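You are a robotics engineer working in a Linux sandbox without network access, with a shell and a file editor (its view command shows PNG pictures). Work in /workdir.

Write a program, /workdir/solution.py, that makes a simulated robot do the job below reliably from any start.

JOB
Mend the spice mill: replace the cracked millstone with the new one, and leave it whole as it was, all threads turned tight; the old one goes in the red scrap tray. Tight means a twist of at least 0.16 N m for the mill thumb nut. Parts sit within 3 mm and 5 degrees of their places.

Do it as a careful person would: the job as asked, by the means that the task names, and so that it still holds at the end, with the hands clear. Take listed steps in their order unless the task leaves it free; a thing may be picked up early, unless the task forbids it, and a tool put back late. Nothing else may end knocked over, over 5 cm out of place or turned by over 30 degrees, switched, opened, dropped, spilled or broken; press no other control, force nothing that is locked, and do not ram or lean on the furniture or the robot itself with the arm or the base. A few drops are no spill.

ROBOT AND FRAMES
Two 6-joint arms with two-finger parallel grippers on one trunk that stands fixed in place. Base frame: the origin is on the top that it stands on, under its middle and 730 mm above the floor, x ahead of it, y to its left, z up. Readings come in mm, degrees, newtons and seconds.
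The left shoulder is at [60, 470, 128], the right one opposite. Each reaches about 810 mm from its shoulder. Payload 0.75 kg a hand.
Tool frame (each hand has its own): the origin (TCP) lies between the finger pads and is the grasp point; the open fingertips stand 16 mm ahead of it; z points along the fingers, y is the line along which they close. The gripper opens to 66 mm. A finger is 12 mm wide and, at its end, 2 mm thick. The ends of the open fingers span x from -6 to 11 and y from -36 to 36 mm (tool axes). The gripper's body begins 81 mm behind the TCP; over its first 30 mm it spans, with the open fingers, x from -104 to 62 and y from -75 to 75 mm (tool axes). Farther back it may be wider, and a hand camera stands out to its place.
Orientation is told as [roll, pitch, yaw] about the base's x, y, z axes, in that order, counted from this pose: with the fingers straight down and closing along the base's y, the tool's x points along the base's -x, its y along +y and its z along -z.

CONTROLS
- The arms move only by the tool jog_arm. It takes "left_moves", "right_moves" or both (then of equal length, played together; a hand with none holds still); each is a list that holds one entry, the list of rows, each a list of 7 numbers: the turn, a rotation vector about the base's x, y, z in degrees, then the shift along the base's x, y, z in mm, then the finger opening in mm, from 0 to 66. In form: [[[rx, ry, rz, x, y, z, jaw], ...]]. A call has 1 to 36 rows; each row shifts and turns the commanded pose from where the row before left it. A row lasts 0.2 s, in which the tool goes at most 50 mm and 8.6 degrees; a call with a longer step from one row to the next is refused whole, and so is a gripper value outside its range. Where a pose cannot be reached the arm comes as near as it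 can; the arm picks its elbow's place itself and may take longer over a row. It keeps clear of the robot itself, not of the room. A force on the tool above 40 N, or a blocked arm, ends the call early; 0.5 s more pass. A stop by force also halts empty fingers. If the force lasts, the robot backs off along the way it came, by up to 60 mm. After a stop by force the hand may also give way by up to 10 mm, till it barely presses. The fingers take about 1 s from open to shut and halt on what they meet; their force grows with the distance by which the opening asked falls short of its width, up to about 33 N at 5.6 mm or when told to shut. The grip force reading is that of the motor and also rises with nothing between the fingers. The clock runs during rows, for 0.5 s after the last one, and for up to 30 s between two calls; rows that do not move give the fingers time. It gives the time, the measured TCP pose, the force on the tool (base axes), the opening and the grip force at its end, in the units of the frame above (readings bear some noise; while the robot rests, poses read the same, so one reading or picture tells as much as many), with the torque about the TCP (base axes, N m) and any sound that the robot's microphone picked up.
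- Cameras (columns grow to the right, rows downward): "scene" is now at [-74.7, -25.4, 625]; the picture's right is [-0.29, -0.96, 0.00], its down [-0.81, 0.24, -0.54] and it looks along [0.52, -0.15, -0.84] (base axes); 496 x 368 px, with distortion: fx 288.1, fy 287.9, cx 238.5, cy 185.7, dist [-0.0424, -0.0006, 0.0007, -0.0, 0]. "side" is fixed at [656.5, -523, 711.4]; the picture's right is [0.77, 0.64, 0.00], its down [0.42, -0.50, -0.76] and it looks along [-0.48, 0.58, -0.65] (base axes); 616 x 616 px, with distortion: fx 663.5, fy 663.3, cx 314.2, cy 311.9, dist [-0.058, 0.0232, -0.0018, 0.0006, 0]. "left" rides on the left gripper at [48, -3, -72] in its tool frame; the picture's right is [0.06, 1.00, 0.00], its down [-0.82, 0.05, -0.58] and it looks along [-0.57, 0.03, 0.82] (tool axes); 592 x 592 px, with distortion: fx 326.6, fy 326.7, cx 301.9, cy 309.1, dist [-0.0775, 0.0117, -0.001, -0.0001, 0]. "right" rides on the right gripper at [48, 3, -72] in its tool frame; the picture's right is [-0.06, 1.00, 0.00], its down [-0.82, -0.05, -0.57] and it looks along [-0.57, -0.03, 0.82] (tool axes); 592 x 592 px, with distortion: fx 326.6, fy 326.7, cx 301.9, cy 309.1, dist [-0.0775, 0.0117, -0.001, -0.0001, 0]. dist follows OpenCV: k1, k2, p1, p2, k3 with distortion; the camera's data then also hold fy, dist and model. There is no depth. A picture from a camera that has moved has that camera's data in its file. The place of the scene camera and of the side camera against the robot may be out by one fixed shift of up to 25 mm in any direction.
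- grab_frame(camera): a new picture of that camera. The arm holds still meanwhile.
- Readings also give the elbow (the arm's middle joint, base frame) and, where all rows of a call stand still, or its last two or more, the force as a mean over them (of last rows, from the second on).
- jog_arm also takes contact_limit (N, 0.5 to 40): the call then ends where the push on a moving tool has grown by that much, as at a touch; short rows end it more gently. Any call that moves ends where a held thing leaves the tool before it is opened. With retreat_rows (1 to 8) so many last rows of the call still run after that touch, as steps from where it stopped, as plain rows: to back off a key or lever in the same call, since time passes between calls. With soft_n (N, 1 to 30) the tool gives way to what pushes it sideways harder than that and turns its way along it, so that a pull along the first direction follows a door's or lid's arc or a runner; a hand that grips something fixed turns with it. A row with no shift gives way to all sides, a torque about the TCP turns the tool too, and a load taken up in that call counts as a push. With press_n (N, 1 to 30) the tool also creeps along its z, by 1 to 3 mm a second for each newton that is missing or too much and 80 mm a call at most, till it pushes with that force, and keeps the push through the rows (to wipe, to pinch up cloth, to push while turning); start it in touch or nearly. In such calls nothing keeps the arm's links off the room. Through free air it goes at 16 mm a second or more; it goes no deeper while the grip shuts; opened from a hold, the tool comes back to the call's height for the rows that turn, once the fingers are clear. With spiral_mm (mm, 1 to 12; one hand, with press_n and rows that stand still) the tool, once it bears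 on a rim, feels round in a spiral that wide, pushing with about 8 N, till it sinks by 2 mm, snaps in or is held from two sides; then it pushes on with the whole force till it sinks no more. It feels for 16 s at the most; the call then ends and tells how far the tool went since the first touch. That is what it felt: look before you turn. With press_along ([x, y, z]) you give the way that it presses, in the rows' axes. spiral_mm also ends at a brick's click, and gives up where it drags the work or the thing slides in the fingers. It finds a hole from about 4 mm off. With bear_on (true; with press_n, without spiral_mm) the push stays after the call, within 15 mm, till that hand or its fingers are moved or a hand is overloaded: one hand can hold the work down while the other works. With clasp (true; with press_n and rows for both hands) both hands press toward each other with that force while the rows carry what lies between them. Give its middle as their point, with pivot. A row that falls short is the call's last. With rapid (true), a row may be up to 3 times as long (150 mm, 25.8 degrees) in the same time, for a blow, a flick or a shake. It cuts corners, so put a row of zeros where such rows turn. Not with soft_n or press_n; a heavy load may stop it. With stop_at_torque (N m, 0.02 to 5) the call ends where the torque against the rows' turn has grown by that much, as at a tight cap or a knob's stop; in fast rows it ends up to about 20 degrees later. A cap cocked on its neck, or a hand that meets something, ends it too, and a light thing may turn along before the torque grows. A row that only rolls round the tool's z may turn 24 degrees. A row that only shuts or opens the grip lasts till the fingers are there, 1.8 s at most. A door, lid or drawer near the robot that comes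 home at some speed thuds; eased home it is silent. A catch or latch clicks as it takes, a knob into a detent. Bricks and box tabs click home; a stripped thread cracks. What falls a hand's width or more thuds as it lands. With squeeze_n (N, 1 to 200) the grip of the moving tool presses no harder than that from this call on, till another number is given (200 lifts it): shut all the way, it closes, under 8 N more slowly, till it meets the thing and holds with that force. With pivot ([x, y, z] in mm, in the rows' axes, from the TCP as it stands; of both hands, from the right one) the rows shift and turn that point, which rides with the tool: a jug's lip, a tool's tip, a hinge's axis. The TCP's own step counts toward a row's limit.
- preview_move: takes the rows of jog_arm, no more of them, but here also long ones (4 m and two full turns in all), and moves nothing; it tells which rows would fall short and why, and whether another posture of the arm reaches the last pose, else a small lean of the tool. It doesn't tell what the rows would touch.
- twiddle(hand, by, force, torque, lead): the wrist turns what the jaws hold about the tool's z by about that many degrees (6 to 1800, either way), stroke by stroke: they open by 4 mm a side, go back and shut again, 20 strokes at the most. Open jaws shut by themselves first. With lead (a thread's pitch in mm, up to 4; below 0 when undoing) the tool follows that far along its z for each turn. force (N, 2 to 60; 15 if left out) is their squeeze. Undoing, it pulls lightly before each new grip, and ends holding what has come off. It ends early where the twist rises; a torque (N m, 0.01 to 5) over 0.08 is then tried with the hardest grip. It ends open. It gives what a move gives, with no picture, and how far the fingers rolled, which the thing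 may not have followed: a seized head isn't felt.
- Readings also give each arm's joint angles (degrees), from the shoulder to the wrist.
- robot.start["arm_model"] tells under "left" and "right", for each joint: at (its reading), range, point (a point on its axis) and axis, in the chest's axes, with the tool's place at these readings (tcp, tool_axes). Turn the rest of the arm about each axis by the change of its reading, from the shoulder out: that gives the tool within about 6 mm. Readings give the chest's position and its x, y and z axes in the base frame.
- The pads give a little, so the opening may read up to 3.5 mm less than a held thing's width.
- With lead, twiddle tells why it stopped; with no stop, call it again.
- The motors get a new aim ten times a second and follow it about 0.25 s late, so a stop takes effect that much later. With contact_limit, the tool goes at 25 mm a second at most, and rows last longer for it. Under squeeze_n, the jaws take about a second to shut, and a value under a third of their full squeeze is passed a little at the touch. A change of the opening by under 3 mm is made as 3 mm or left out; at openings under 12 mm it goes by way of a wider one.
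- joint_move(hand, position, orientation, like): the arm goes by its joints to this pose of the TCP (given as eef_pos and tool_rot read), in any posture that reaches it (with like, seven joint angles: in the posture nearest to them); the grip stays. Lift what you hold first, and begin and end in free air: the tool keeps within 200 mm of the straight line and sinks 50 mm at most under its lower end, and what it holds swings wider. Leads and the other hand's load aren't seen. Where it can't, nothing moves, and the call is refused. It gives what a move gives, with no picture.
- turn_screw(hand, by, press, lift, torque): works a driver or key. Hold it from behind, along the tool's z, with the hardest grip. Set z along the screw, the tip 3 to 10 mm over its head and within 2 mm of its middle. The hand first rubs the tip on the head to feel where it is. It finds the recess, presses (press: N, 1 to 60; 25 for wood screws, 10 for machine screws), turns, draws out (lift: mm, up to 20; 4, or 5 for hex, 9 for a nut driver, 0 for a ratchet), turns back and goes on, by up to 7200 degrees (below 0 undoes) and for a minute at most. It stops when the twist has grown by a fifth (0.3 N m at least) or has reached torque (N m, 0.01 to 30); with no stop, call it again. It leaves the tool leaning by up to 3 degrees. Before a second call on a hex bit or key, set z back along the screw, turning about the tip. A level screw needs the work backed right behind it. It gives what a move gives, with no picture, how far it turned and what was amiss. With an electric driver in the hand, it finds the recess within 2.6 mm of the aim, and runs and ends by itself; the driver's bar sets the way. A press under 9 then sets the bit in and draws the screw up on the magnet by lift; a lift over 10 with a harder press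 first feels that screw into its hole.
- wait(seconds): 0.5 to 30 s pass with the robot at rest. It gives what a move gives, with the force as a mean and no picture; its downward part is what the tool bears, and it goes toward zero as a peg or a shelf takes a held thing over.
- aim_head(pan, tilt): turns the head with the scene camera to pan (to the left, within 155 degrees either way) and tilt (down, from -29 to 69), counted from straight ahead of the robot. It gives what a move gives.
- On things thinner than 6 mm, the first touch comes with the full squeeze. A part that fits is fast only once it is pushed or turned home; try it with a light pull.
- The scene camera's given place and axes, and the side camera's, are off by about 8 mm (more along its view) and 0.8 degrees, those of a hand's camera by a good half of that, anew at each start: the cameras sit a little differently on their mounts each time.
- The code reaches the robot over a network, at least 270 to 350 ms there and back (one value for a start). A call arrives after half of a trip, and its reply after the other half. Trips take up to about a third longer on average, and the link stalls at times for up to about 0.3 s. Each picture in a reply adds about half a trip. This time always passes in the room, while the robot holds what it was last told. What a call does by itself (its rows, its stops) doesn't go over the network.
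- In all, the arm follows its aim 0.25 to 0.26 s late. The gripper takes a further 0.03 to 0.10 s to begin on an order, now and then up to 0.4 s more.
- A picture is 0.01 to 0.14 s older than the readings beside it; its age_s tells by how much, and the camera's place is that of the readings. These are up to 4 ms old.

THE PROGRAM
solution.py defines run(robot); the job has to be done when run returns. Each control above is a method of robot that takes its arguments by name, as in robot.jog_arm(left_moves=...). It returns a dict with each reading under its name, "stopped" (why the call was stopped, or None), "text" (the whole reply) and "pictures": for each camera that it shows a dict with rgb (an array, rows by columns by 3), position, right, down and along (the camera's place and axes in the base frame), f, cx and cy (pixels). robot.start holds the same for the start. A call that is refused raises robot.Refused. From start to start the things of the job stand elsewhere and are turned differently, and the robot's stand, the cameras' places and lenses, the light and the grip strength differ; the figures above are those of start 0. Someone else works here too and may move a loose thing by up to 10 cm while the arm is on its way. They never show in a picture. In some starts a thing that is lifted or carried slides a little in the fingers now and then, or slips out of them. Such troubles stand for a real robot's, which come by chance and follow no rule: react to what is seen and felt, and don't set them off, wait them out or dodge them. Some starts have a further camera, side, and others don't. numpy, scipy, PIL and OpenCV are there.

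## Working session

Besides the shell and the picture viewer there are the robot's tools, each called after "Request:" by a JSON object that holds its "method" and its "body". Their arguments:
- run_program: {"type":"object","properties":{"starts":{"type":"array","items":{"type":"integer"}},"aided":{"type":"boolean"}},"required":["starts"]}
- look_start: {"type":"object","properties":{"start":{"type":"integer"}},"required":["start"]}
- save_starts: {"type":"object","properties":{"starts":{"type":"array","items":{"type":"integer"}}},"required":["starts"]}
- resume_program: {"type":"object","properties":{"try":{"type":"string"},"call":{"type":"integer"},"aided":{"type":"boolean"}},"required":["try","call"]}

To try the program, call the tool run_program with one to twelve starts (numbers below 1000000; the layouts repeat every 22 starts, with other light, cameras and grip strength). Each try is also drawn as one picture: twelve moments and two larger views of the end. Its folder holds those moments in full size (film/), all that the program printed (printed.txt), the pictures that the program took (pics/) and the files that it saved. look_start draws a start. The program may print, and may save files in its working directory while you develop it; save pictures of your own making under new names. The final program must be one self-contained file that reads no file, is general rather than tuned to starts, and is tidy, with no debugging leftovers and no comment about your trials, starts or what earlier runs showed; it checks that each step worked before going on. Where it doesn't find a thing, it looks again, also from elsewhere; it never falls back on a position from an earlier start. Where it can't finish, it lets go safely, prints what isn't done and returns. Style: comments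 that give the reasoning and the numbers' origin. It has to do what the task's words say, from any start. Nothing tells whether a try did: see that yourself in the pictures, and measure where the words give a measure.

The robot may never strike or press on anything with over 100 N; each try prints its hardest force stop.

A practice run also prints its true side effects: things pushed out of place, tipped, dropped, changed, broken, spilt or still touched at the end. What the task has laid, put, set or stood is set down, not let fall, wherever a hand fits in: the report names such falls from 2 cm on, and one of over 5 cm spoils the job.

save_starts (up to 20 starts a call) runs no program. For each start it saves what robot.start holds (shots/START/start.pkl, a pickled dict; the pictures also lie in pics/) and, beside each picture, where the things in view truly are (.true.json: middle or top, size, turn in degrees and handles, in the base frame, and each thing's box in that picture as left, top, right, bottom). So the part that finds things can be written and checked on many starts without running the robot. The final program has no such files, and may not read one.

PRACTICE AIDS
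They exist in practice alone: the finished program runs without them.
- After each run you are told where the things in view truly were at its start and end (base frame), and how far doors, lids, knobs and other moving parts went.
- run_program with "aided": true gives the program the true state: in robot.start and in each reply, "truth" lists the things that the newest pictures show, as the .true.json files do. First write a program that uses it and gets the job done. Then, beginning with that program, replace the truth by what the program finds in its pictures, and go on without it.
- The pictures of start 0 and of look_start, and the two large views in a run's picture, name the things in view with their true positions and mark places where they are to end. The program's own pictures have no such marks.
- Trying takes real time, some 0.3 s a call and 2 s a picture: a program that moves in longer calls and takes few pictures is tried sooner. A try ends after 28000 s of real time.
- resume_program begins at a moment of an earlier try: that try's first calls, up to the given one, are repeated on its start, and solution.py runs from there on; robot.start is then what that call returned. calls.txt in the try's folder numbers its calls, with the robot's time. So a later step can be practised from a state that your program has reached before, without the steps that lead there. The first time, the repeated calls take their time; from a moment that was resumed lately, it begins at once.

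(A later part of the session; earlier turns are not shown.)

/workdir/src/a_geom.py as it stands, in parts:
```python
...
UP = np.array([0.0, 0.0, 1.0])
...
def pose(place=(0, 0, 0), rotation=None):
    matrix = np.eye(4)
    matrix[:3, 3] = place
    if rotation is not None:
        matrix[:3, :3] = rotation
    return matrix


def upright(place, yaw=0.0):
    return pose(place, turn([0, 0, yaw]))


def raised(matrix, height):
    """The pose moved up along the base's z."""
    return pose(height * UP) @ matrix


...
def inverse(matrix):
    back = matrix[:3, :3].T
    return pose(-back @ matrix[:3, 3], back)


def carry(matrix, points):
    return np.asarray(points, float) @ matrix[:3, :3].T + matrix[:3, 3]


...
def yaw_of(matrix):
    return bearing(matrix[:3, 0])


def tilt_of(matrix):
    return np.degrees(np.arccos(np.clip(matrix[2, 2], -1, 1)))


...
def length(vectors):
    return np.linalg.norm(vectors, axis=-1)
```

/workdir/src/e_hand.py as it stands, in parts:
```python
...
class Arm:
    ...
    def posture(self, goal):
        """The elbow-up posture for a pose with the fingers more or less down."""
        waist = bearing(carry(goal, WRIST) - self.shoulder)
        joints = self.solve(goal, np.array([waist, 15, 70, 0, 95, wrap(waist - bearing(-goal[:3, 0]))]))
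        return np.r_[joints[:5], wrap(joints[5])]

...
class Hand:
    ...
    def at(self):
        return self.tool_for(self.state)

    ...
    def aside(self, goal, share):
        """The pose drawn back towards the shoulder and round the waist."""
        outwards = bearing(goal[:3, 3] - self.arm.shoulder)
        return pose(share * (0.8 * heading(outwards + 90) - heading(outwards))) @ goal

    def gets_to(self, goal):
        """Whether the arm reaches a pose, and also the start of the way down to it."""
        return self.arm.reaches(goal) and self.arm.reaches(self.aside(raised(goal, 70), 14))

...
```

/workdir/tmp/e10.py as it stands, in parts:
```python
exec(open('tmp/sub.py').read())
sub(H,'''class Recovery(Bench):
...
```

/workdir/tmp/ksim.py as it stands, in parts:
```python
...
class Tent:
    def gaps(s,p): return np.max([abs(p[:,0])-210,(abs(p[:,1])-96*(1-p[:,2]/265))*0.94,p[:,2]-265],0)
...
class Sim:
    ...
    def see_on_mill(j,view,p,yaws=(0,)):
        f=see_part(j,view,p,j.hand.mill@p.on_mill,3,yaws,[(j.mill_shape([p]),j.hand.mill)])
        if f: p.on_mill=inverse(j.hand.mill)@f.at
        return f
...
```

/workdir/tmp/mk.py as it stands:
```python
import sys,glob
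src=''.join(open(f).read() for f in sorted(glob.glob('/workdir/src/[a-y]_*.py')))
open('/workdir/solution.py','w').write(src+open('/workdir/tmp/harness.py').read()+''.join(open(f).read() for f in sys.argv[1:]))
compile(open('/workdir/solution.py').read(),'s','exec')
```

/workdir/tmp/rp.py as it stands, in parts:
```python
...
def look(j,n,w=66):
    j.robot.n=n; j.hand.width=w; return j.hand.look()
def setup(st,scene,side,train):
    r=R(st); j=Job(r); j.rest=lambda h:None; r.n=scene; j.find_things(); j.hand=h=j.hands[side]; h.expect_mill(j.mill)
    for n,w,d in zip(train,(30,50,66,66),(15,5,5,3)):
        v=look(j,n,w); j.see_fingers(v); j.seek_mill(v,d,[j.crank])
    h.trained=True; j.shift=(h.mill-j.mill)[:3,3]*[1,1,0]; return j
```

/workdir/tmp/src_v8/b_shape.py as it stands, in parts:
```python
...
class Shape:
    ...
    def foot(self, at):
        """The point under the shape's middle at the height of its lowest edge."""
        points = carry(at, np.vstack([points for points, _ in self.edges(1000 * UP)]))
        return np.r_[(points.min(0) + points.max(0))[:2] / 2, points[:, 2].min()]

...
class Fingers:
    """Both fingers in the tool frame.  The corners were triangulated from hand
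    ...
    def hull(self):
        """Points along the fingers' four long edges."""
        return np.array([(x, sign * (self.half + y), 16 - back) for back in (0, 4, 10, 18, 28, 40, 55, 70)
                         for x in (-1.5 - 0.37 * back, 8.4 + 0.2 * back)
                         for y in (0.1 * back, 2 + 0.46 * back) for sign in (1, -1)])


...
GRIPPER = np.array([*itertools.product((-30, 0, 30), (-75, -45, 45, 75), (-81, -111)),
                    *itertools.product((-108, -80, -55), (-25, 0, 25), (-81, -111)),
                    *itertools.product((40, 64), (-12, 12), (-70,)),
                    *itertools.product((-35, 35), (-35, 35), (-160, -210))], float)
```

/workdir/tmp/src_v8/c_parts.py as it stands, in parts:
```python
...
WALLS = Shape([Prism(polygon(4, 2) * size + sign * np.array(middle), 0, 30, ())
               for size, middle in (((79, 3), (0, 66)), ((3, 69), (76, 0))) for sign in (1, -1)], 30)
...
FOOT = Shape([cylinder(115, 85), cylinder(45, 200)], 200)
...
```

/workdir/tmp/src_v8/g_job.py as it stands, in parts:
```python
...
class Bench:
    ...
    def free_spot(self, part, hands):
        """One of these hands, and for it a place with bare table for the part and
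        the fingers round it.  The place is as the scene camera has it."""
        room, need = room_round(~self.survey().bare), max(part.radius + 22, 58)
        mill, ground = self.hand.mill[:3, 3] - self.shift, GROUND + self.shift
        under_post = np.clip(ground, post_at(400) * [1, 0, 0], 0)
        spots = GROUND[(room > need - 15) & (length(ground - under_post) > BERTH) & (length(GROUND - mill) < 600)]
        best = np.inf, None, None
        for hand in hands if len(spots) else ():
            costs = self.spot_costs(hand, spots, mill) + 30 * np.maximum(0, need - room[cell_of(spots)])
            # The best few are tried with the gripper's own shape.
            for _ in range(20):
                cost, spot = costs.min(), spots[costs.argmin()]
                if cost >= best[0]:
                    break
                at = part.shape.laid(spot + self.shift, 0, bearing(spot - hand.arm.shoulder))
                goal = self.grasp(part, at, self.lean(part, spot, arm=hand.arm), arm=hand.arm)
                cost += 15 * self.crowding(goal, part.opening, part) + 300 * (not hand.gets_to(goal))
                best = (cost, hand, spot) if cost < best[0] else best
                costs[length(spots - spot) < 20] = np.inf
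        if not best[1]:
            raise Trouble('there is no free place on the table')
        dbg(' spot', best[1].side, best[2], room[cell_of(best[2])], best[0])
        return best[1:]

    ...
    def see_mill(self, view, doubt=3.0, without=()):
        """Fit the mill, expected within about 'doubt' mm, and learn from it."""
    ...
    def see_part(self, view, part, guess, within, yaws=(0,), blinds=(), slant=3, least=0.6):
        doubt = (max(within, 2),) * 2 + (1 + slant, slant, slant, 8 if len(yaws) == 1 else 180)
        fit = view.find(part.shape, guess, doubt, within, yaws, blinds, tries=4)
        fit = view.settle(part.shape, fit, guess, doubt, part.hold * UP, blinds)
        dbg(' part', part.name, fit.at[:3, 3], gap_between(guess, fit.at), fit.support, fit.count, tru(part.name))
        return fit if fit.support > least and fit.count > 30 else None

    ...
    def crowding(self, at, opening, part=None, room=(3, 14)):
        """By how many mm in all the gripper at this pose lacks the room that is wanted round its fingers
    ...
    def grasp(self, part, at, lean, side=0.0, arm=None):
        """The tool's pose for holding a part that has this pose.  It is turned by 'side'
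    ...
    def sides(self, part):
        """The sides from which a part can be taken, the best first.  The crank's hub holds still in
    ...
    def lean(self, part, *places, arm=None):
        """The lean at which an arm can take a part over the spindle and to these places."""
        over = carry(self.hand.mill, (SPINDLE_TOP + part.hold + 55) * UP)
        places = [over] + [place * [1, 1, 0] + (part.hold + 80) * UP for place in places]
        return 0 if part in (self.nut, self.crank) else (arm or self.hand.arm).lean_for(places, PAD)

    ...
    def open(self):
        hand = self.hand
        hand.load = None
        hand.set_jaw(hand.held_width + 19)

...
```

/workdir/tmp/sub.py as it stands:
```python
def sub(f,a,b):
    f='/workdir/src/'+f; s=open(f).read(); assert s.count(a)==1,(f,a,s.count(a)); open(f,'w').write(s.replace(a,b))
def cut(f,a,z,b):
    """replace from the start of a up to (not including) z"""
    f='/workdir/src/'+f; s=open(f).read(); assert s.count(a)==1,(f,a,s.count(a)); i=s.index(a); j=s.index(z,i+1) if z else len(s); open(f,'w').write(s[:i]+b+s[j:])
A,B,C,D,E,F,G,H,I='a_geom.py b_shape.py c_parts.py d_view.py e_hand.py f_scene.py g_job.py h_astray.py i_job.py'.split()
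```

View /workdir/tmp/m.png

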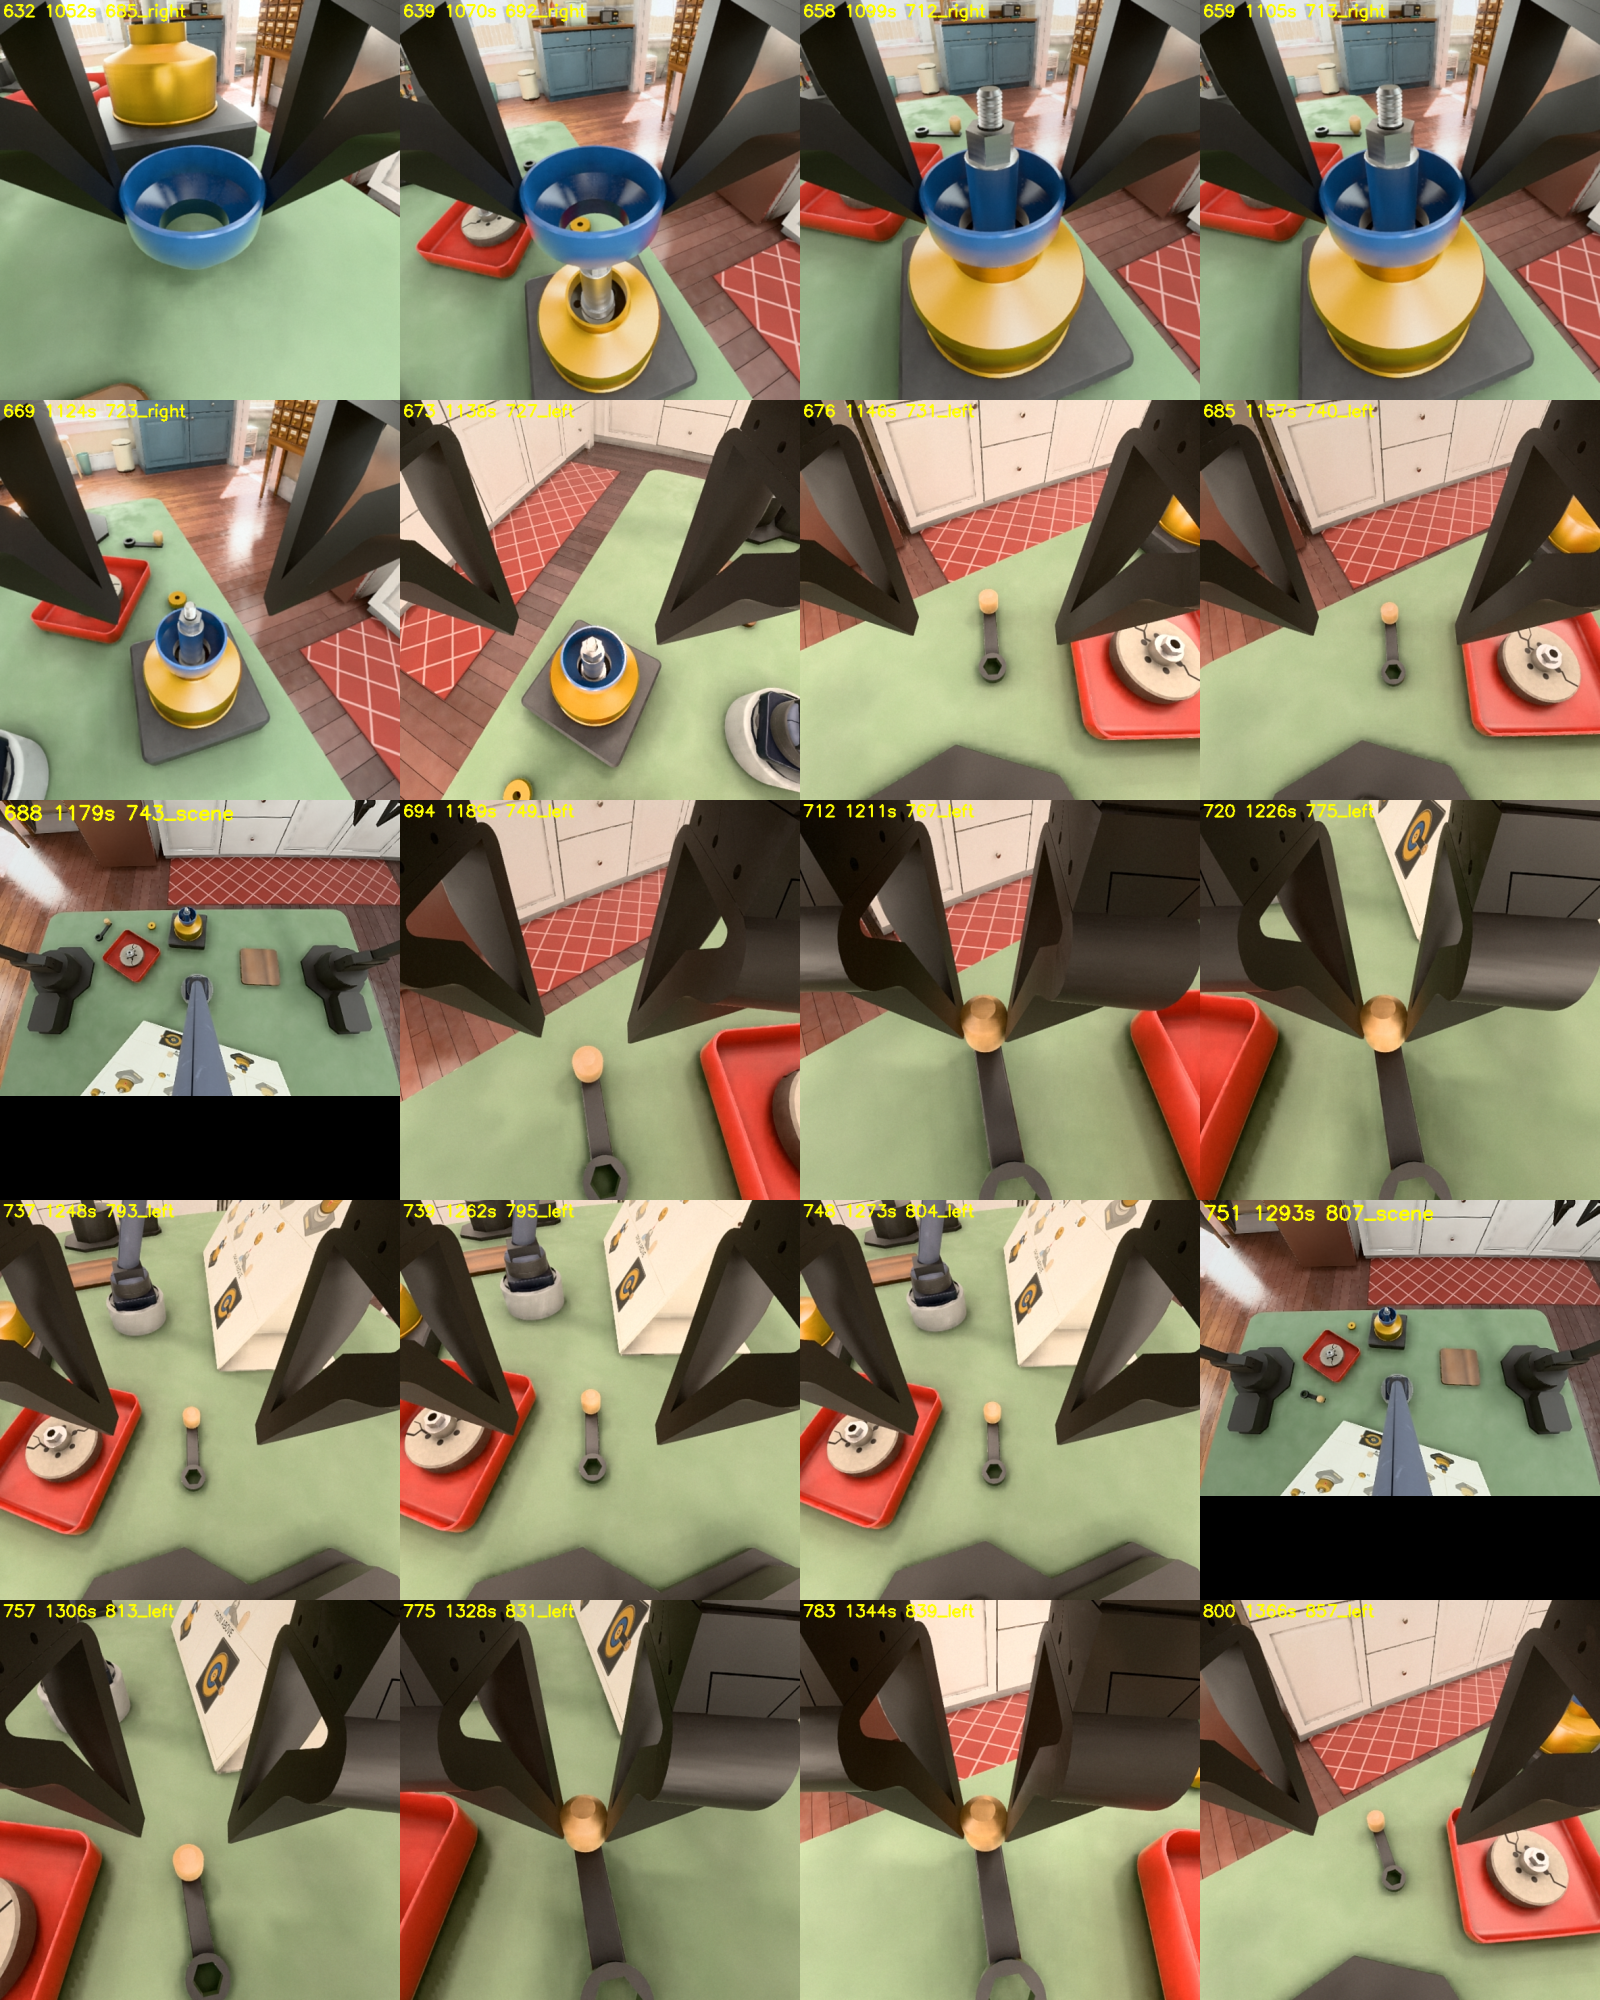

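```bash
cd /workdir; sed -n 281,409p src/g_job.py; grep -n "def gets_to" -A22 src/e_hand.py; cat > tmp/rp65.py <<'EOF'
from rp import *
j=setup(65,8,0,(10,12,14,16)); h=j.hand
j.fitted=[j.old_stone,j.sleeve,j.hood,j.hopper]
for p in j.parts: p.at=pose([900,0,0])
v=look(j,673); j.see_mill(v,4)
for n in (676,739,802):
    v=look(j,n); c=carry(h.at,[-15,0,132])*[1,1,0]
    f=j.see_part(v,j.crank,upright(c+3*UP,0),40,range(0,360,15),[],10); j.crank.at=f.at
    p=j.crank; lean=j.lean(p,p.at[:3,3]); print(n,'reach',length((p.at[:3,3]-h.arm.shoulder)[:2]),'tilt',tilt_of(p.at),'lean',lean)
    for side in j.sides(p):
        g=j.grasp(p,p.at,lean,side); print(side,j.crowding(g,p.opening,p),h.arm.posture(g))
        fingers=Fingers(p.opening).hull(); pts=carry(g,np.vstack([fingers,GRIPPER]))
        print('  foot',FOOT.gaps(carry(inverse(pose(h.arm.shoulder*[1,1,0])),pts)).min(),'tray',WALLS.gaps(carry(inverse(j.tray),pts)).min(), 'z',pts[len(fingers):,2].min())
EOF
cd tmp; python3 rp65.py | tail -20
```

```text
        raise Trouble('the mill is not in view')

    def train(self):
        """Look at the mill from four sides with three openings, to learn the hand's offsets."""
        hand, fingers_seen = self.hand, False
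        unknown = [self.crank] if self.crank_yaw is None else []
        hand.expect_mill(self.mill)
        for roll, height, opening, doubt in ((0, 160, 30, 15), (65, 145, 50, 5), (-65, 145, 66, 5), (0, 130, 66, 3)):
            hand.jaw = opening
            view = self.overlook(roll, height)
            fingers_seen |= self.see_fingers(view)
            self.seek_mill(view, doubt, unknown)
        if not fingers_seen:
            raise Trouble('the fingers cannot be made out')
        if length((hand.mill - self.mill)[:2, 3]) > 45:
            # The mill itself has been moved since the head saw it.
            shape = self.mill_shape([self.crank])
            fit = self.survey().view.find(shape, hand.mill, (25, 25, 15, 1.5, 1.5, 5), 40, tries=5)
            self.mill = fit.at if fit.support > 0.5 else hand.mill
        hand.trained, hand.scene_shift = True, (hand.mill - self.mill)[:3, 3] * [1, 1, 0]
        dbg(' state', hand.state)

    def effort(self, hand, *places):
        """A hand's way to the farthest of the mill and these places; far more if the leaflet stands in it."""
        ways = [np.linspace(hand.arm.shoulder, place, 30) for place in (self.mill[:3, 3], *places)]
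        return max(length((way[-1] - way[0])[:2]) + 1000 * (self.leaflet[cell_of(way)].min() < 30) for way in ways)

    def nearest(self, *places):
        return min(self.hands, key=lambda hand: self.effort(hand, *places))

    def use(self, hand):
        """Work on with this hand; the other one goes to rest."""
        if self.hand and self.hand.load:
            return
        if hand is not self.hand:
            if self.hand:
                self.rest(self.hand)
            self.hand = hand
            dbg('USE', hand.side)
            if hand.trained:
                hand.loosen(4)
                self.find_mill()
        if not hand.trained:
            self.train()
        # The two hands' ideas of a place differ by some centimetres.
        change, self.shift = pose(hand.scene_shift - self.shift), hand.scene_shift
        self.tray = change @ self.tray
        for part in self.parts:
            part.at = change @ part.at

    # ---- Taking ----

    def pad(self, part):
        """The nut is held on the roll axis, so that it can be turned."""
        return PAD - [1.2, 0, 0] if part is self.nut else PAD

    def grasp(self, part, at, lean, side=0.0, arm=None):
        """The tool's pose for holding a part that has this pose.  It is turned by 'side'
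        from the crank's arm, or for the other parts from the way out from the shoulder."""
        # Fingers that lean far dip one corner of their tips, so they go a little higher.
        place = carry(at, (part.hold + max(0, lean - 25) / 8) * UP)
        towards = yaw_of(at) if part is self.crank else bearing(place - (arm or self.hand.arm).shoulder)
        goal = leaning(place, towards + side, lean, self.pad(part))
        return nudged(goal, np.r_[0, 0, 0, np.degrees(np.cross(UP, at[:3, 2]))], place)

    def sides(self, part):
        """The sides from which a part can be taken, the best first.  The crank's hub holds still in
        the fingers only along its arm or 30 degrees off it, where it has flats; in between it would
        turn.  The side also has to keep the last joint off its stop at the mill."""
        if part is not self.crank:
            return sorted(range(-120, 121, 30), key=abs)
        mill = self.hand.mill
        roll = bearing(mill[:3, 3] - self.hand.arm.shoulder) - yaw_of(mill) - self.crank_yaw
        return [side for side in (0, -5, 5, -30, 30) if abs(wrap(roll - side)) < 153]

    def lean(self, part, *places, arm=None):
        """The lean at which an arm can take a part over the spindle and to these places."""
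        over = carry(self.hand.mill, (SPINDLE_TOP + part.hold + 55) * UP)
        places = [over] + [place * [1, 1, 0] + (part.hold + 80) * UP for place in places]
        return 0 if part in (self.nut, self.crank) else (arm or self.hand.arm).lean_for(places, PAD)

    def hover(self, part):
        """How far above the grasp the fingertips are well over the part's top."""
        return part.shape.height - part.hold + 13

    def close(self, part, at, squeeze=None, handle=None, width=None):
        hand = self.hand
        hand.set_jaw(0, squeeze_n=squeeze or part.squeeze)
        dbg(' close', part.name, gap_between(hand.goal, hand.at), hand.width, hand.reply[hand.side + '_grip_force'])
        if not -4.5 < hand.width - (width or part.width) < 2:
            raise Trouble(f'the fingers did not close on the {part.name}')
        hand.load, hand.grip, hand.held_width = part, inverse(hand.at) @ at, hand.width
        hand.handle = part.hold * UP if handle is None else handle

    def open(self):
        hand = self.hand
        hand.load = None
        hand.set_jaw(hand.held_width + 19)

    def lose(self, part, at):
        """Note that a part is no longer where it was thought to be."""
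        if part in self.fitted:
            self.fitted.remove(part)
        part.lost, part.at, part.hand = True, flat(at), None

    def check_on_mill(self, part):
        """Look from where the hand is, and measure the mill and this part on it."""
        view = self.hand.look()
        if not self.see_mill(view):
            self.find_mill()
            raise Trouble('the mill has moved')
        if not self.see_on_mill(view, part):
            self.lose(part, self.hand.mill @ part.on_mill)
            raise Trouble(f'the {part.name} is not in its place')

    def grasp_on_mill(self, part, lean, side):
        hand = self.hand
        hand.jaw = part.opening

        def goal():
            return self.grasp(part, hand.mill @ upright(part.on_mill[:3, 3], yaw_of(part.on_mill)), lean, side)

        self.approach(raised(goal(), self.hover(part)), PAD)
        self.check_on_mill(part)
        if length(gap_between(hand.goal, goal(), PAD)[[0, 1, 5]]) > 7:
            raise Trouble(f'the {part.name} has moved')
        hand.descend(goal(), PAD)
        self.close(part, hand.mill @ part.on_mill)

348:    def gets_to(self, goal):
349-        """Whether the arm reaches a pose, and also the start of the way down to it."""
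350-        return self.arm.reaches(goal) and self.arm.reaches(self.aside(raised(goal, 70), 14))
351-
352-    def set_jaw(self, opening, **options):
353-        self.jaw = float(np.clip(opening, 0, OPEN))
354-        self.play([self.aim], **options)
scene [232.85  17.11 -17.88] 0.8 [134.62 213.86 -19.68] 1.0 [  57.15 -140.38    5.35] 0.88
 fingers [ 4.43  1.84 -6.56 -0.13  0.38 -0.51] 1.0
 mill [-7.62 20.96 -1.04  1.58  0.05 -0.26] 0.77 675 
 fingers [ 0.06  0.02  0.15  0.09  0.11 -0.16] 0.99
 mill [ 0.32 -0.12  0.23 -0.07 -0.15  0.03] 0.78 672 
 fingers [ 0.01  0.02  0.08 -0.09 -0.02 -0.06] 1.0
 mill [-0.55 -0.36  0.24  0.13  0.02 -0.02] 0.83 668 
 fingers [ 0.04 -0.03  0.06 -0.11  0.13 -0.07] 1.0
 mill [ 0.1   0.23 -0.41  0.05  0.01  0.05] 0.79 658 
 mill [-0.72 -1.72 -0.16 -0.18 -0.1  -0.03] 0.78 756 
 part mill crank [207.33 368.53  -0.06] [ -0.64   0.01  -3.06  -1.28  -0.55 -27.54] 0.9 174 
676 reach 179.00679813256923 tilt 1.3814024134568834 lean 0Traceback (most recent call last):
  File "/workdir/tmp/rp65.py", line 10, in <module>
    for side in j.sides(p):
                ~~~~~~~^^^
  File "/workdir/src/g_job.py", line 353, in sides
    roll = bearing(mill[:3, 3] - self.hand.arm.shoulder) - yaw_of(mill) - self.crank_yaw
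           ~~~~~~~~~~~~~~~~~~~~~~~~~~~~~~~~~~~~~~~~~~~~~~~~~~~~~~~~~~~~~^~~~~~~~~~~~~~~~
TypeError: unsupported operand type(s) for -: 'float' and 'NoneType'
```

```bash
cd /workdir/tmp; python3 - <<'EOF'
s=open('rp65.py').read()
s=s.replace("j.fitted=[j.old_stone,j.sleeve,j.hood,j.hopper]","v=look(j,18); j.see_mill(v,3,[j.crank]); j.see_on_mill(v,j.crank,range(0,360,10)); j.crank_yaw=yaw_of(j.crank.on_mill)\nj.fitted=[j.old_stone,j.sleeve,j.hood,j.hopper]")
s=s.replace("h.arm.posture(g))","h.arm.posture(g),h.arm.posture(h.aside(raised(g,70),14)))")
open('rp65.py','w').write(s)
EOF
python3 rp65.py | tail -42; grep -n "def reaches" -B2 -A22 ../src/e_hand.py; grep -n "def aside" -A12 ../src/e_hand.py; grep -n "preview" ../runs/029_start65/calls.txt | awk '$1+0>670 && $1+0<810' | cut -c1-50 | tr '\n' ';'
```

```text
scene [232.85  17.11 -17.88] 0.8 [134.62 213.86 -19.68] 1.0 [  57.15 -140.38    5.35] 0.88
 fingers [ 4.43  1.84 -6.56 -0.13  0.38 -0.51] 1.0
 mill [-7.62 20.96 -1.04  1.58  0.05 -0.26] 0.77 675 
 fingers [ 0.06  0.02  0.15  0.09  0.11 -0.16] 0.99
 mill [ 0.32 -0.12  0.23 -0.07 -0.15  0.03] 0.78 672 
 fingers [ 0.01  0.02  0.08 -0.09 -0.02 -0.06] 1.0
 mill [-0.55 -0.36  0.24  0.13  0.02 -0.02] 0.83 668 
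 fingers [ 0.04 -0.03  0.06 -0.11  0.13 -0.07] 1.0
 mill [ 0.1   0.23 -0.41  0.05  0.01  0.05] 0.79 658 
 mill [-0.06 -0.01 -0.02 -0.02 -0.03  0.01] 0.76 692 
 part mill crank [224.87  30.3  141.41] [-0.13  0.73  1.11 -1.4   1.46 90.54] 0.74 114 
 mill [-0.69 -1.7  -0.16 -0.17 -0.09 -0.02] 0.78 756 
 part mill crank [207.3  368.59   0.07] [ -0.62  -0.03  -2.93  -1.27  -0.53 -27.33] 0.9 174 
676 reach 178.9486529572213 tilt 1.3602373517655673 lean 0
-5 10.647160905112614 [-33.35 -17.61 152.79  -1.44  43.96   0.05] [-29.35 -32.05 146.61  -1.17  64.64   3.52]
  foot 3.3528390948873863 tray 41.03720106115938 z 88.35283909488739
-30 10.694780442835906 [-33.64 -17.65 152.81  -1.4   43.96  24.74] [-29.63 -32.09 146.64  -1.14  64.65  28.22]
  foot 3.3052195571640937 tray 35.81499861466202 z 88.07742473417923
 part mill crank [ -3.63 307.9   -0.83] [   0.48    0.68   -3.83    0.13   -2.36 -105.93] 0.93 174 
739 reach 174.32986583567995 tilt 2.043252996018478 lean 0
-5 11.833070047224084 [-113.68  -18.4   153.71    2.65   43.87   -4.57] [-109.82  -33.24  147.52    1.96   64.76    0.37]
  foot 2.1669299527759165 tray 44.912190959312454 z 87.16692995277592
-30 10.96784492478163 [-113.97  -18.42  153.73    2.68   43.87   20.11] [-110.11  -33.28  147.55    1.99   64.77   25.06]
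  foot 3.0321550752183697 tray 44.60497911840332 z 88.03215507521837
 part mill crank [207.25 354.7   -3.26] [-24.11   4.48  -6.26  -2.15  -4.48 -15.65] 0.88 172 
802 reach 187.14035952520598 tilt 4.9548047461551725 lean 0
-5 11.797709526935378 [-38.41 -18.3  154.43   0.66  38.98 -18.26] [-34.35 -33.46 148.27   0.08  60.29 -13.74]
  foot 2.202290473064622 tray 25.953090572600814 z 80.46252348683703
-30 12.272399024916822 [-38.72 -18.28 154.41   0.74  38.98   6.38] [-34.66 -33.44 148.26   0.14  60.28  10.92]
  foot 1.7276009750831776 tray 26.121203258058124 z 80.46069300429502
73-        return length(carry(goal, WRIST) - self.shoulder)
74-
75:    def reaches(self, goal):
76-        """Whether a pose leaves each joint 10 degrees from its stops, the wrist bent, and the robot's body clear."""
77-        joints, gripper = self.posture(goal), carry(goal, np.vstack([GRIPPER, Fingers(OPEN).hull()]))
78-        return (self.stretch(goal) < 588 and abs(gap_between(self.forward(joints)[0], goal)).max() < 0.5
79-                and POST.gaps(gripper).min() > 0 and FOOT.gaps(gripper - self.shoulder * [1, 1, 0]).min() > 3
80-                and joints[4] > 15 and (abs(joints - self.range.mean(1)) < np.ptp(self.range, axis=1) / 2 - 10).all())
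81-
82-    def above(self, goal, height):
83-        """The pose raised, and changed as far as that needs: drawn in at the end of the
84-        arm's reach, and with the fingers tipped outwards where the wrist nears its stop."""
85-        at, outwards = raised(goal, height), bearing(goal[:3, 3] - self.shoulder)
86-        for _ in range(20 if height else 0):
87-            if self.stretch(at) > max(580, self.stretch(goal)):
88-                at = pose(-10 * heading(outwards)) @ at
89-            elif self.posture(at)[4] > 120:
90-                at = nudged(at, np.r_[0, 0, 0, -4 * heading(outwards + 90)], at[:3, 3])
91-        return at
92-
93-    def stance(self, place, point, lean=0.0, roll=0.0):
94-        """The pose that brings a point of the tool to a place, with the fingers
95-        down but leaning away from the shoulder, and the last joint at 'roll'."""
96-        outwards = bearing(place - self.shoulder)
97-        rotation = turn(-lean * heading(outwards + 90)) @ turn((outwards - roll) * UP) @ FINGERS_DOWN
343:    def aside(self, goal, share):
344-        """The pose drawn back towards the shoulder and round the waist."""
345-        outwards = bearing(goal[:3, 3] - self.arm.shoulder)
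346-        return pose(share * (0.8 * heading(outwards + 90) - heading(outwards))) @ goal
347-
348-    def gets_to(self, goal):
349-        """Whether the arm reaches a pose, and also the start of the way down to it."""
350-        return self.arm.reaches(goal) and self.arm.reaches(self.aside(raised(goal, 70), 14))
351-
352-    def set_jaw(self, opening, **options):
353-        self.jaw = float(np.clip(opening, 0, OPEN))
354-        self.play([self.aim], **options)
```

```bash
cd /workdir/tmp; sed -n 1,40p ksim.py | cut -c1-220; sed -n 150,260p ksim.py | cut -c1-240
```

```text
# kinematic stand-in for the robot, to test the planning.  usage: ksim.py mode seeds [-v]
import os; os.environ['OMP_NUM_THREADS']=os.environ['OPENBLAS_NUM_THREADS']='1'
from dev import *
import copy, traceback, io, contextlib
cv2.setNumThreads(1)
LAY=pickle.load(open('/workdir/tmp/lay.pkl','rb'))
FILL={(13,'red scrap tray'):(526,108,43),(16,'leaflet'):(-219,20,98),(19,'millstone board'):(85,-214,91),(19,'leaflet'):(-221,-46,74),(12,'leaflet'):(-200,0,90),(15,'leaflet'):(-200,-30,90),(18,'leaflet'):(-220,0,90)}
VERB='-v' in sys.argv; S=None
def dbg(*a):
    if VERB and not any(a[0].startswith(k) for k in (' lower',' rise',' again',' tighten',' stroke',' regrip','  centre',' approach',' opened',' close')): print(f'[{S.n} {S.clock:.0f}]',*[round(float(x),1) if isinstance(
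def fz(h): return ''
def tru(n): return ''
import dev; dev.dbg,dev.fz,dev.tru=dbg,fz,tru
BOARD=Shape([Prism(polygon(4,130),0,10,(0,10))],10)
class Tent:
    def gaps(s,p): return np.max([abs(p[:,0])-210,(abs(p[:,1])-96*(1-p[:,2]/265))*0.94,p[:,2]-265],0)
    def solid(s,p): return s.gaps(p.reshape(-1,3)).reshape(p.shape[:-1])<0
    def edges(s,eye): return [line((-210,y,z),(210,y,z),100) for y,z in ((-96,0),(96,0),(0,265))]+[(np.array([(x,y,z) for x in(-210,210) for y,z in ((-96,0),(96,0),(0,265))],float),np.zeros((6,3)))]
TENT=Shape([Tent()],265)
RPOST=Shape([cylinder(46,92),(cylinder(20,640),pose(rotation=POST_AXIS))],640); RFOOT=Shape([cylinder(118,88),cylinder(40,200)],200)
SLIM=np.array([*itertools.product((-24,0,18),(-75,-50,-25,25,50,75),(-81,-111)),*itertools.product((-111,-85,-55),(-22,0,22),(-89,-114)),(66,0,-72),(66,0,-83),*itertools.product((-20,20),(-20,20),(-160,-210))],float)
def pts(shape): return np.vstack([p for p,_ in shape.edges(1000*UP)])
class Overtime(BaseException): pass
class Sim:
    class Refused(Exception): pass
    def __init__(s,seed,mode):
        rng=s.rng=np.random.default_rng(seed); l=s.l=seed%20; lay=s.lay=LAY[l]; s.start=lay['start']; s.mode=mode
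        def get(n):
            t=lay['T'].get(n); x,y,a=(*t['centre'][:2],t['yaw']) if t else FILL[l,n]; return upright((x,y,0),a)
        for k in range(300):
            s.mill,stone,s.board,s.tray,s.leaf=[get(n) for n in ('spice mill base','new millstone','millstone board','red scrap tray','leaflet')]
            if seed<20: break
            jit=lambda at,d,a: upright(at[:3,3]+rng.uniform(-d,d,3)*[1,1,0],yaw_of(at)+rng.uniform(-a,a))
            s.mill=jit(s.mill,30,30 if seed%3 else 180); s.tray=jit(s.tray,35,30); b=jit(s.board,35,30); stone=b@upright((*rng.uniform(-55,55,2),0),rng.uniform(0,360)); s.board=b; s.leaf=jit(s.leaf,30,15)
            things=[(BASE,s.mill),(TRAY,s.tray),(BOARD,s.board),(TENT,s.leaf)]; robot=[(POST,np.eye(4))]+[(FOOT,pose((60,y,0))) for y in(-470,470)]
            ok=all(b_.gaps(carry(inverse(q)@p,pts(a))).min()>12 for i,(a,p) in enumerate(things) for b_,q in things[i+1:]+robot)
            ok=ok and all(b_.gaps(carry(inverse(q)@stone,pts(STONE))).min()>15 for b_,q in things[:2]+things[3:]+robot) and TENT.gaps(carry(inverse(s.leaf),[s.mill[:3,3]]))[0]>170
            if ok and all(lay['top'][cell_of(p[:3,3])] for p in(s.mill,s.tray,stone)) and length(s.mill[:3,3])>128: break
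        s.arms={h:Arm(s.start,h) for h in('left','right')}; s.q={}; s.cmd={}; s.act={}; s.w={}; s.held={}; s.force={}; s.tw={}; s.qa={}
        for h,a in s.arms.items():
            bare=bare&~s.shadow(b,at)
        class P: pass
        P.bare=cv2.morphologyEx(bare.astype(np.uint8),cv2.MORPH_OPEN,disc(10))>0; return P
    def sees(s,view,p,blinds=()):
        at=s.at[p]; own=len(view.outline(p.shape,at,blinds)[0])
        others=[(b,q) for n,b,q in s.things([p]) if n not in('board',) and length((q-at)[:2,3])<230]
        return own>30 and len(view.outline(p.shape,at,others)[0])>0.55*own,own
def patch():
    def look(hand):
        S.n+=1; S.clock+=1.5; v=copy.copy(S.views[hand.side]); v.at=hand.camera_for(hand.state); v.blinds=[(Fingers(hand.width+(2 if hand.load else 0)),hand.at)]; return v
    Hand.look=look
    def survey(j):
        for hand in j.hands:
            if not hand.load: j.rest(hand)
        return S.plan()
    def find_things(j):
        j.bare=survey(j).bare; lf=S.shadow(TENT,S.leaf)&S.scene.holds(S.scene.project(GROUND)); j.leaflet=room_round(lf)-room_round(~lf); j.inland=room_round(S.lay['top']==0); e=pose(-S.err)
        j.mill,j.tray,j.new_stone.at=e@upright(S.mill[:3,3],wrap(yaw_of(S.mill),90)),e@S.tray,e@flat(S.at[j.new_stone])
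    def see_mill(j,view,doubt=3.0,without=()):
        n=len(view.outline(j.mill_shape(without),j.hand.mill)[0])
        if n<60 or length((j.hand.mill-S.mill)[:2,3])>2.5*doubt+5: dbg(' sim: mill not seen',n); return False
        j.hand.state[12:]=*S.mill[:2,3],wrap(yaw_of(S.mill),90); return True
    def see_part(j,view,p,guess,within,yaws=(0,),blinds=(),slant=3,least=.6):
        at=S.at[p]; m=p.shape.height/2*UP; d=carry(at,m)-carry(guess,m)
        ok=length(d[:2])<within*1.2+7 and abs(d[2])<14 and at[:3,2]@guess[:3,2]>np.cos(np.radians(10+slant)) and S.sees(view,p,blinds)[0]
        if not ok: dbg(' sim: not seen',p.name,d,S.sees(view,p,blinds))
        return Fit(at.copy(),.85,100,.7) if ok else None
    def see_on_mill(j,view,p,yaws=(0,)):
        f=see_part(j,view,p,j.hand.mill@p.on_mill,3,yaws,[(j.mill_shape([p]),j.hand.mill)])
        if f: p.on_mill=inverse(j.hand.mill)@f.at
        return f
    def see_load(j):
        h=j.hand; p=h.load; v=h.look()
        if not S.held[h.side] or S.held[h.side][0] is not p: raise Trouble(f'the {p.name} is not in the hand')
        h.grip,h.held_width=inverse(h.at)@S.at[p],h.width; v.blinds.append((p.shape,S.at[p])); return v
    def see_tray(j,view,within):
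        n=len(view.outline(TRAY,j.tray)[0]); ok=length((j.tray-S.tray)[:2,3])<within*1.2+7
        if ok and n>15: j.tray=S.tray.copy()
        return ok or n<=15
    def credible(j,view,p,fit): return bool(fit) and view.in_sight(carry(fit.at,p.shape.stuff),view.blinds+[(j.mill_shape([p]),j.hand.mill)]).mean()>.4 and j.leaflet[cell_of(p.shape.foot(fit.at)-j.shift)]>0
    def see_anyhow(j,view,p,place,within,heights):
        S.clock+=12; f=Fit(S.at[p].copy(),.8,100,.65)
        return [f] if abs((p.shape.foot(f.at)-place)[:2]).max()<within+8 and S.sees(view,p)[0] and credible(j,view,p,f) else []
    pick_up=Job.pick_up
    def moving(j,p,*a):
        if S.mode in('move','all') and not S.moved and S.rng.random()<.25:
            S.moved=True; at=S.free_place(p,S.at[p][:3,3]+S.rng.uniform(40,100)*heading(S.rng.uniform(0,360)),3,False)
            if length((at-S.at[p])[:2,3])<105 and tilt_of(S.at[p])<12: S.at[p]=at; S.events.append(f'move {p.name[-6:]} {at[:2,3].round()} @{S.n}'); dbg('SIM',S.events[-1])
        return pick_up(j,p,*a)
    for f in (survey,find_things,see_mill,see_part,see_on_mill,see_load,see_tray,credible,see_anyhow): setattr(Job,f.__name__,f)
    Job.see_fingers=lambda j,v:True; Job.pick_up=moving
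    init=Job.__init__
    def bound(j,r): init(j,r); r.bind(j)
    Job.__init__=bound
def one(seed,mode):
    global S
    S=Sim(seed,mode); out=io.StringIO(); t=time.time()
    if VERB: print('mill',S.mill[:2,3],yaw_of(S.mill),'stone',S.stone[:2,3],'tray',S.tray[:2,3],'leaf',S.leaf[:2,3],yaw_of(S.leaf))
    try:
        with contextlib.redirect_stdout(sys.stdout if VERB else out): run(S)
    except Overtime: print('OVERTIME',file=out)
    except Exception: print(traceback.format_exc()[-900:])
    j=S.j; ok=set(S.on)==set(j.parts)-{j.old_stone} and S.threaded and S.nut<j.nut.seat-.06 and length((S.at[j.old_stone]-S.tray)[:2,3])<40 and abs(wrap(yaw_of(S.at[j.crank])-yaw_of(S.mill)))<5
    lines=[l.replace('Trouble: ','').replace('the ','')[:60] for l in out.getvalue().split('\n') if l and 'mended' not in l]; lines=[f'{k}'+(f' x{n}' if (n:=len(list(g)))>1 else '') for k,g in itertools.groupby(lines)]
    print(seed,'L%d'%S.l,'ok' if ok else 'FAIL',f'{S.clock:.0f}s',S.notes or '',S.events or '',lines[:9] or '',flush=True)
patch()
if __name__=='__main__':
    for part in sys.argv[2].split(','):
        a=[int(x) for x in part.split(':')]
        for seed in range(*a) if len(a)>1 else a: one(seed,sys.argv[1])
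```

```bash
cd /workdir/tmp; grep -n "mode" ksim.py | cut -c1-160 | head; (python3 ksim.py none 0:10 -v | grep -E " spot|^[0-9]+ L" > sp_a0.txt &  python3 ksim.py none 10:20 -v | grep -E " spot|^[0-9]+ L" > sp_a1.txt; wait); cat sp_a0.txt sp_a1.txt | grep -E "^[0-9]+ L"
```

```text
1:# kinematic stand-in for the robot, to test the planning.  usage: ksim.py mode seeds [-v]
26:    def __init__(s,seed,mode):
27:        rng=s.rng=np.random.default_rng(seed); l=s.l=seed%20; lay=s.lay=LAY[l]; s.start=lay['start']; s.mode=mode
123:                if p and s.mode in('slip','all') and s.slips<3 and not(p is s.j.nut and s.threaded) and s.force[h]<0 and s.floor(p,s.at[p])<-12 and s.rng.ra
195:        if S.mode in('move','all') and not S.moved and S.rng.random()<.25:
204:def one(seed,mode):
206:    S=Sim(seed,mode); out=io.StringIO(); t=time.time()
0 L0 ok 1389s   
1 L1 ok 1382s   
2 L2 ok 1421s   
3 L3 ok 1527s {'hand/table': (-2, 121)}  
4 L4 ok 1413s   
5 L5 ok 1407s   
6 L6 ok 1425s   
7 L7 ok 1385s   
8 L8 ok 1428s   
9 L9 ok 1425s   
10 L10 ok 1395s   
11 L11 ok 1415s   
12 L12 ok 1398s   
13 L13 ok 1348s   
14 L14 ok 1413s   
15 L15 ok 1435s   
16 L16 ok 1410s   
17 L17 ok 1455s   
18 L18 ok 1373s   
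19 L19 ok 1445s   
```

```bash
cd /workdir; cat > tmp/e11.py <<'EOF'
exec(open('tmp/sub.py').read())
sub(G,'''            # The best few are tried with the gripper's own shape.
''','''            # The best few are tried with the gripper's own shape, and with 6 mm to spare over the arm's foot.
''')
sub(G,'''300 * (not hand.gets_to(goal))''','''300 * (not hand.gets_to(raised(goal, -6)))''')
EOF
python3 tmp/e11.py; python3 tmp/mk.py; cd tmp; (python3 ksim.py none 0:10 -v | grep -E " spot|^[0-9]+ L" > sp_b0.txt &  python3 ksim.py none 10:20 -v | grep -E " spot|^[0-9]+ L" > sp_b1.txt; wait); diff <(cat sp_a0.txt sp_a1.txt | sed 's/^\[[0-9 ]*\]//') <(cat sp_b0.txt sp_b1.txt| sed 's/^\[[0-9 ]*\]//')
```

```text
(no output)
```

```bash
cd /workdir/tmp; cat > rp65b.py <<'EOF'
from rp import *
j=setup(65,8,0,(10,12,14,16)); h=j.hand
v=look(j,18); j.see_mill(v,3,[j.crank]); j.see_on_mill(v,j.crank,range(0,360,10)); j.crank_yaw=yaw_of(j.crank.on_mill)
sc=[n for n,f in j.robot.f.items() if 'scene' in f]; print(sc)
for p in j.parts[:-1]: p.at=pose([900,0,0])
j.robot.n=sc[1]; hd,s=j.free_spot(j.nut,[h]); j.nut.at=pose(s+j.shift); j.fitted.remove(j.nut)
for n in (sc[2],688,751):
    j.robot.n=n; hd,s=j.free_spot(j.crank,[h]); print(n,s+j.shift,length((s+j.shift-h.arm.shoulder)[:2]))
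EOF
python3 rp65b.py | tail -9; (timeout 280 python3 ksim.py all 20:32 > k_a.txt & timeout 280 python3 ksim.py all 32:44 > k_b.txt; wait); cut -c1-420 k_a.txt k_b.txt
```

```text
 part mill crank [224.87  30.3  141.41] [-0.13  0.73  1.11 -1.4   1.46 90.54] 0.74 114 
[8, 21, 117, 166, 223, 280, 688, 751, 911, 1010, 1025, 1036]
 spot left [260. 155.   0.] 57.94 1396.13
 spot left [245. 335.   0.] 67.95 1629.61
117 [237.16 347.47   0.  ] 215.51780425937437
 spot left [-25. 260.   0.] 82.92 1659.5
688 [-32.84 272.47   0.  ] 218.44403598257716
 spot left [245. 335.   0.] 67.95 1629.61
751 [237.16 347.47   0.  ] 215.51780425937437
20 L0 ok 1506s  ['slip sleeve [ -30. -148.] 0 @281', 'move sleeve [  -7. -186.] @294'] ['held thing left tool', 'drive sleeve has moved', 'The thumb nut is tightened to 0.27 N m.']
21 L1 ok 1671s  ['slip sleeve [151.  36.] 0 @283', 'move hopper [238. 194.] @628', 'slip mb nut [ 85. -35.] 0 @767'] ['held thing left tool', 'mill hopper has moved', 'held thing left tool', 'The thumb nut is tightened to 0.27 N m.']
22 L2 ok 1460s  ['move hopper [301. 138.] @603'] ['mill hopper has moved', 'The thumb nut is tightened to 0.26 N m.']
23 L3 ok 1469s {'new millstone/board': (-8, 421)} ['move lstone [ 183. -238.] @392'] ['new millstone has moved', 'The thumb nut is tightened to 0.26 N m.']
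24 L4 ok 1681s  ['slip sleeve [371. 304.] 91 @472'] ['held thing left tool', 'The thumb nut is tightened to 0.27 N m.']
25 L5 ok 1400s  ['move hopper [ 299. -287.] @579'] ['mill hopper has moved', 'The thumb nut is tightened to 0.27 N m.']
26 L6 ok 1439s  ['move  crank [ -59. -286.] @646'] ['mill crank has moved', 'The thumb nut is tightened to 0.27 N m.']
27 L7 ok 1421s   ['The thumb nut is tightened to 0.26 N m.']
32 L12 ok 1548s  ['slip  crank [116. -93.] 0 @122', 'move hopper [ -76. -242.] @641'] ['held thing left tool', 'mill hopper has moved', 'The thumb nut is tightened to 0.27 N m.']
33 L13 ok 1530s {'body/mill hopper': (-1, 726)} ['move sleeve [  97. -312.] @440', 'slip  crank [ 243. -134.] 0 @663', 'slip  crank [ 270. -131.] 0 @698'] ['drive sleeve has moved', 'held thing left tool x2', 'The thumb nut is tightened to 0.27 N m.']
34 L14 ok 1665s {'fingers/drive sleeve': (-6, 270)} ['slip hopper [ 253. -150.] 90 @186', 'slip l hood [159.   3.] 0 @269', 'slip lstone [ 106. -202.] 0 @423', 'move mb nut [ 81. 190.] @805'] ['held thing left tool x3', 'mill thumb nut has moved', 'The thumb nut is tightened to 0.26 N m.']
35 L15 ok 1576s  ['slip l hood [196. 283.] 0 @237', 'move l hood [257. 354.] @250', 'slip hopper [178. 119.] 0 @664'] ['held thing left tool', 'mill hood has moved', 'held thing left tool', 'The thumb nut is tightened to 0.27 N m.']
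36 L16 ok 1807s  ['slip mb nut [ 255. -183.] 180 @84', 'move lstone [ 159. -310.] @470', 'slip hopper [236. -70.] 0 @721', 'slip mb nut [ 231. -138.] 0 @861'] ['held thing left tool', 'new millstone has moved', 'held thing left tool x2', 'The thumb nut is tightened to 0.27 N m.']
37 L17 ok 1506s  ['slip hopper [   6. -146.] 0 @624'] ['held thing left tool', 'The thumb nut is tightened to 0.27 N m.']
38 L18 ok 1400s  ['move lstone [ 161. -330.] @379'] ['new millstone has moved', 'The thumb nut is tightened to 0.27 N m.']
39 L19 ok 1948s {'fingers/mill hood': (-9, 571)} ['slip l hood [ 30. 240.] 137 @543', 'slip l hood [250. 418.] 90 @637', 'move l hood [246. 467.] @757'] ['held thing left tool x2', 'mill hood has moved', 'The thumb nut is tightened to 0.27 N m.']
```

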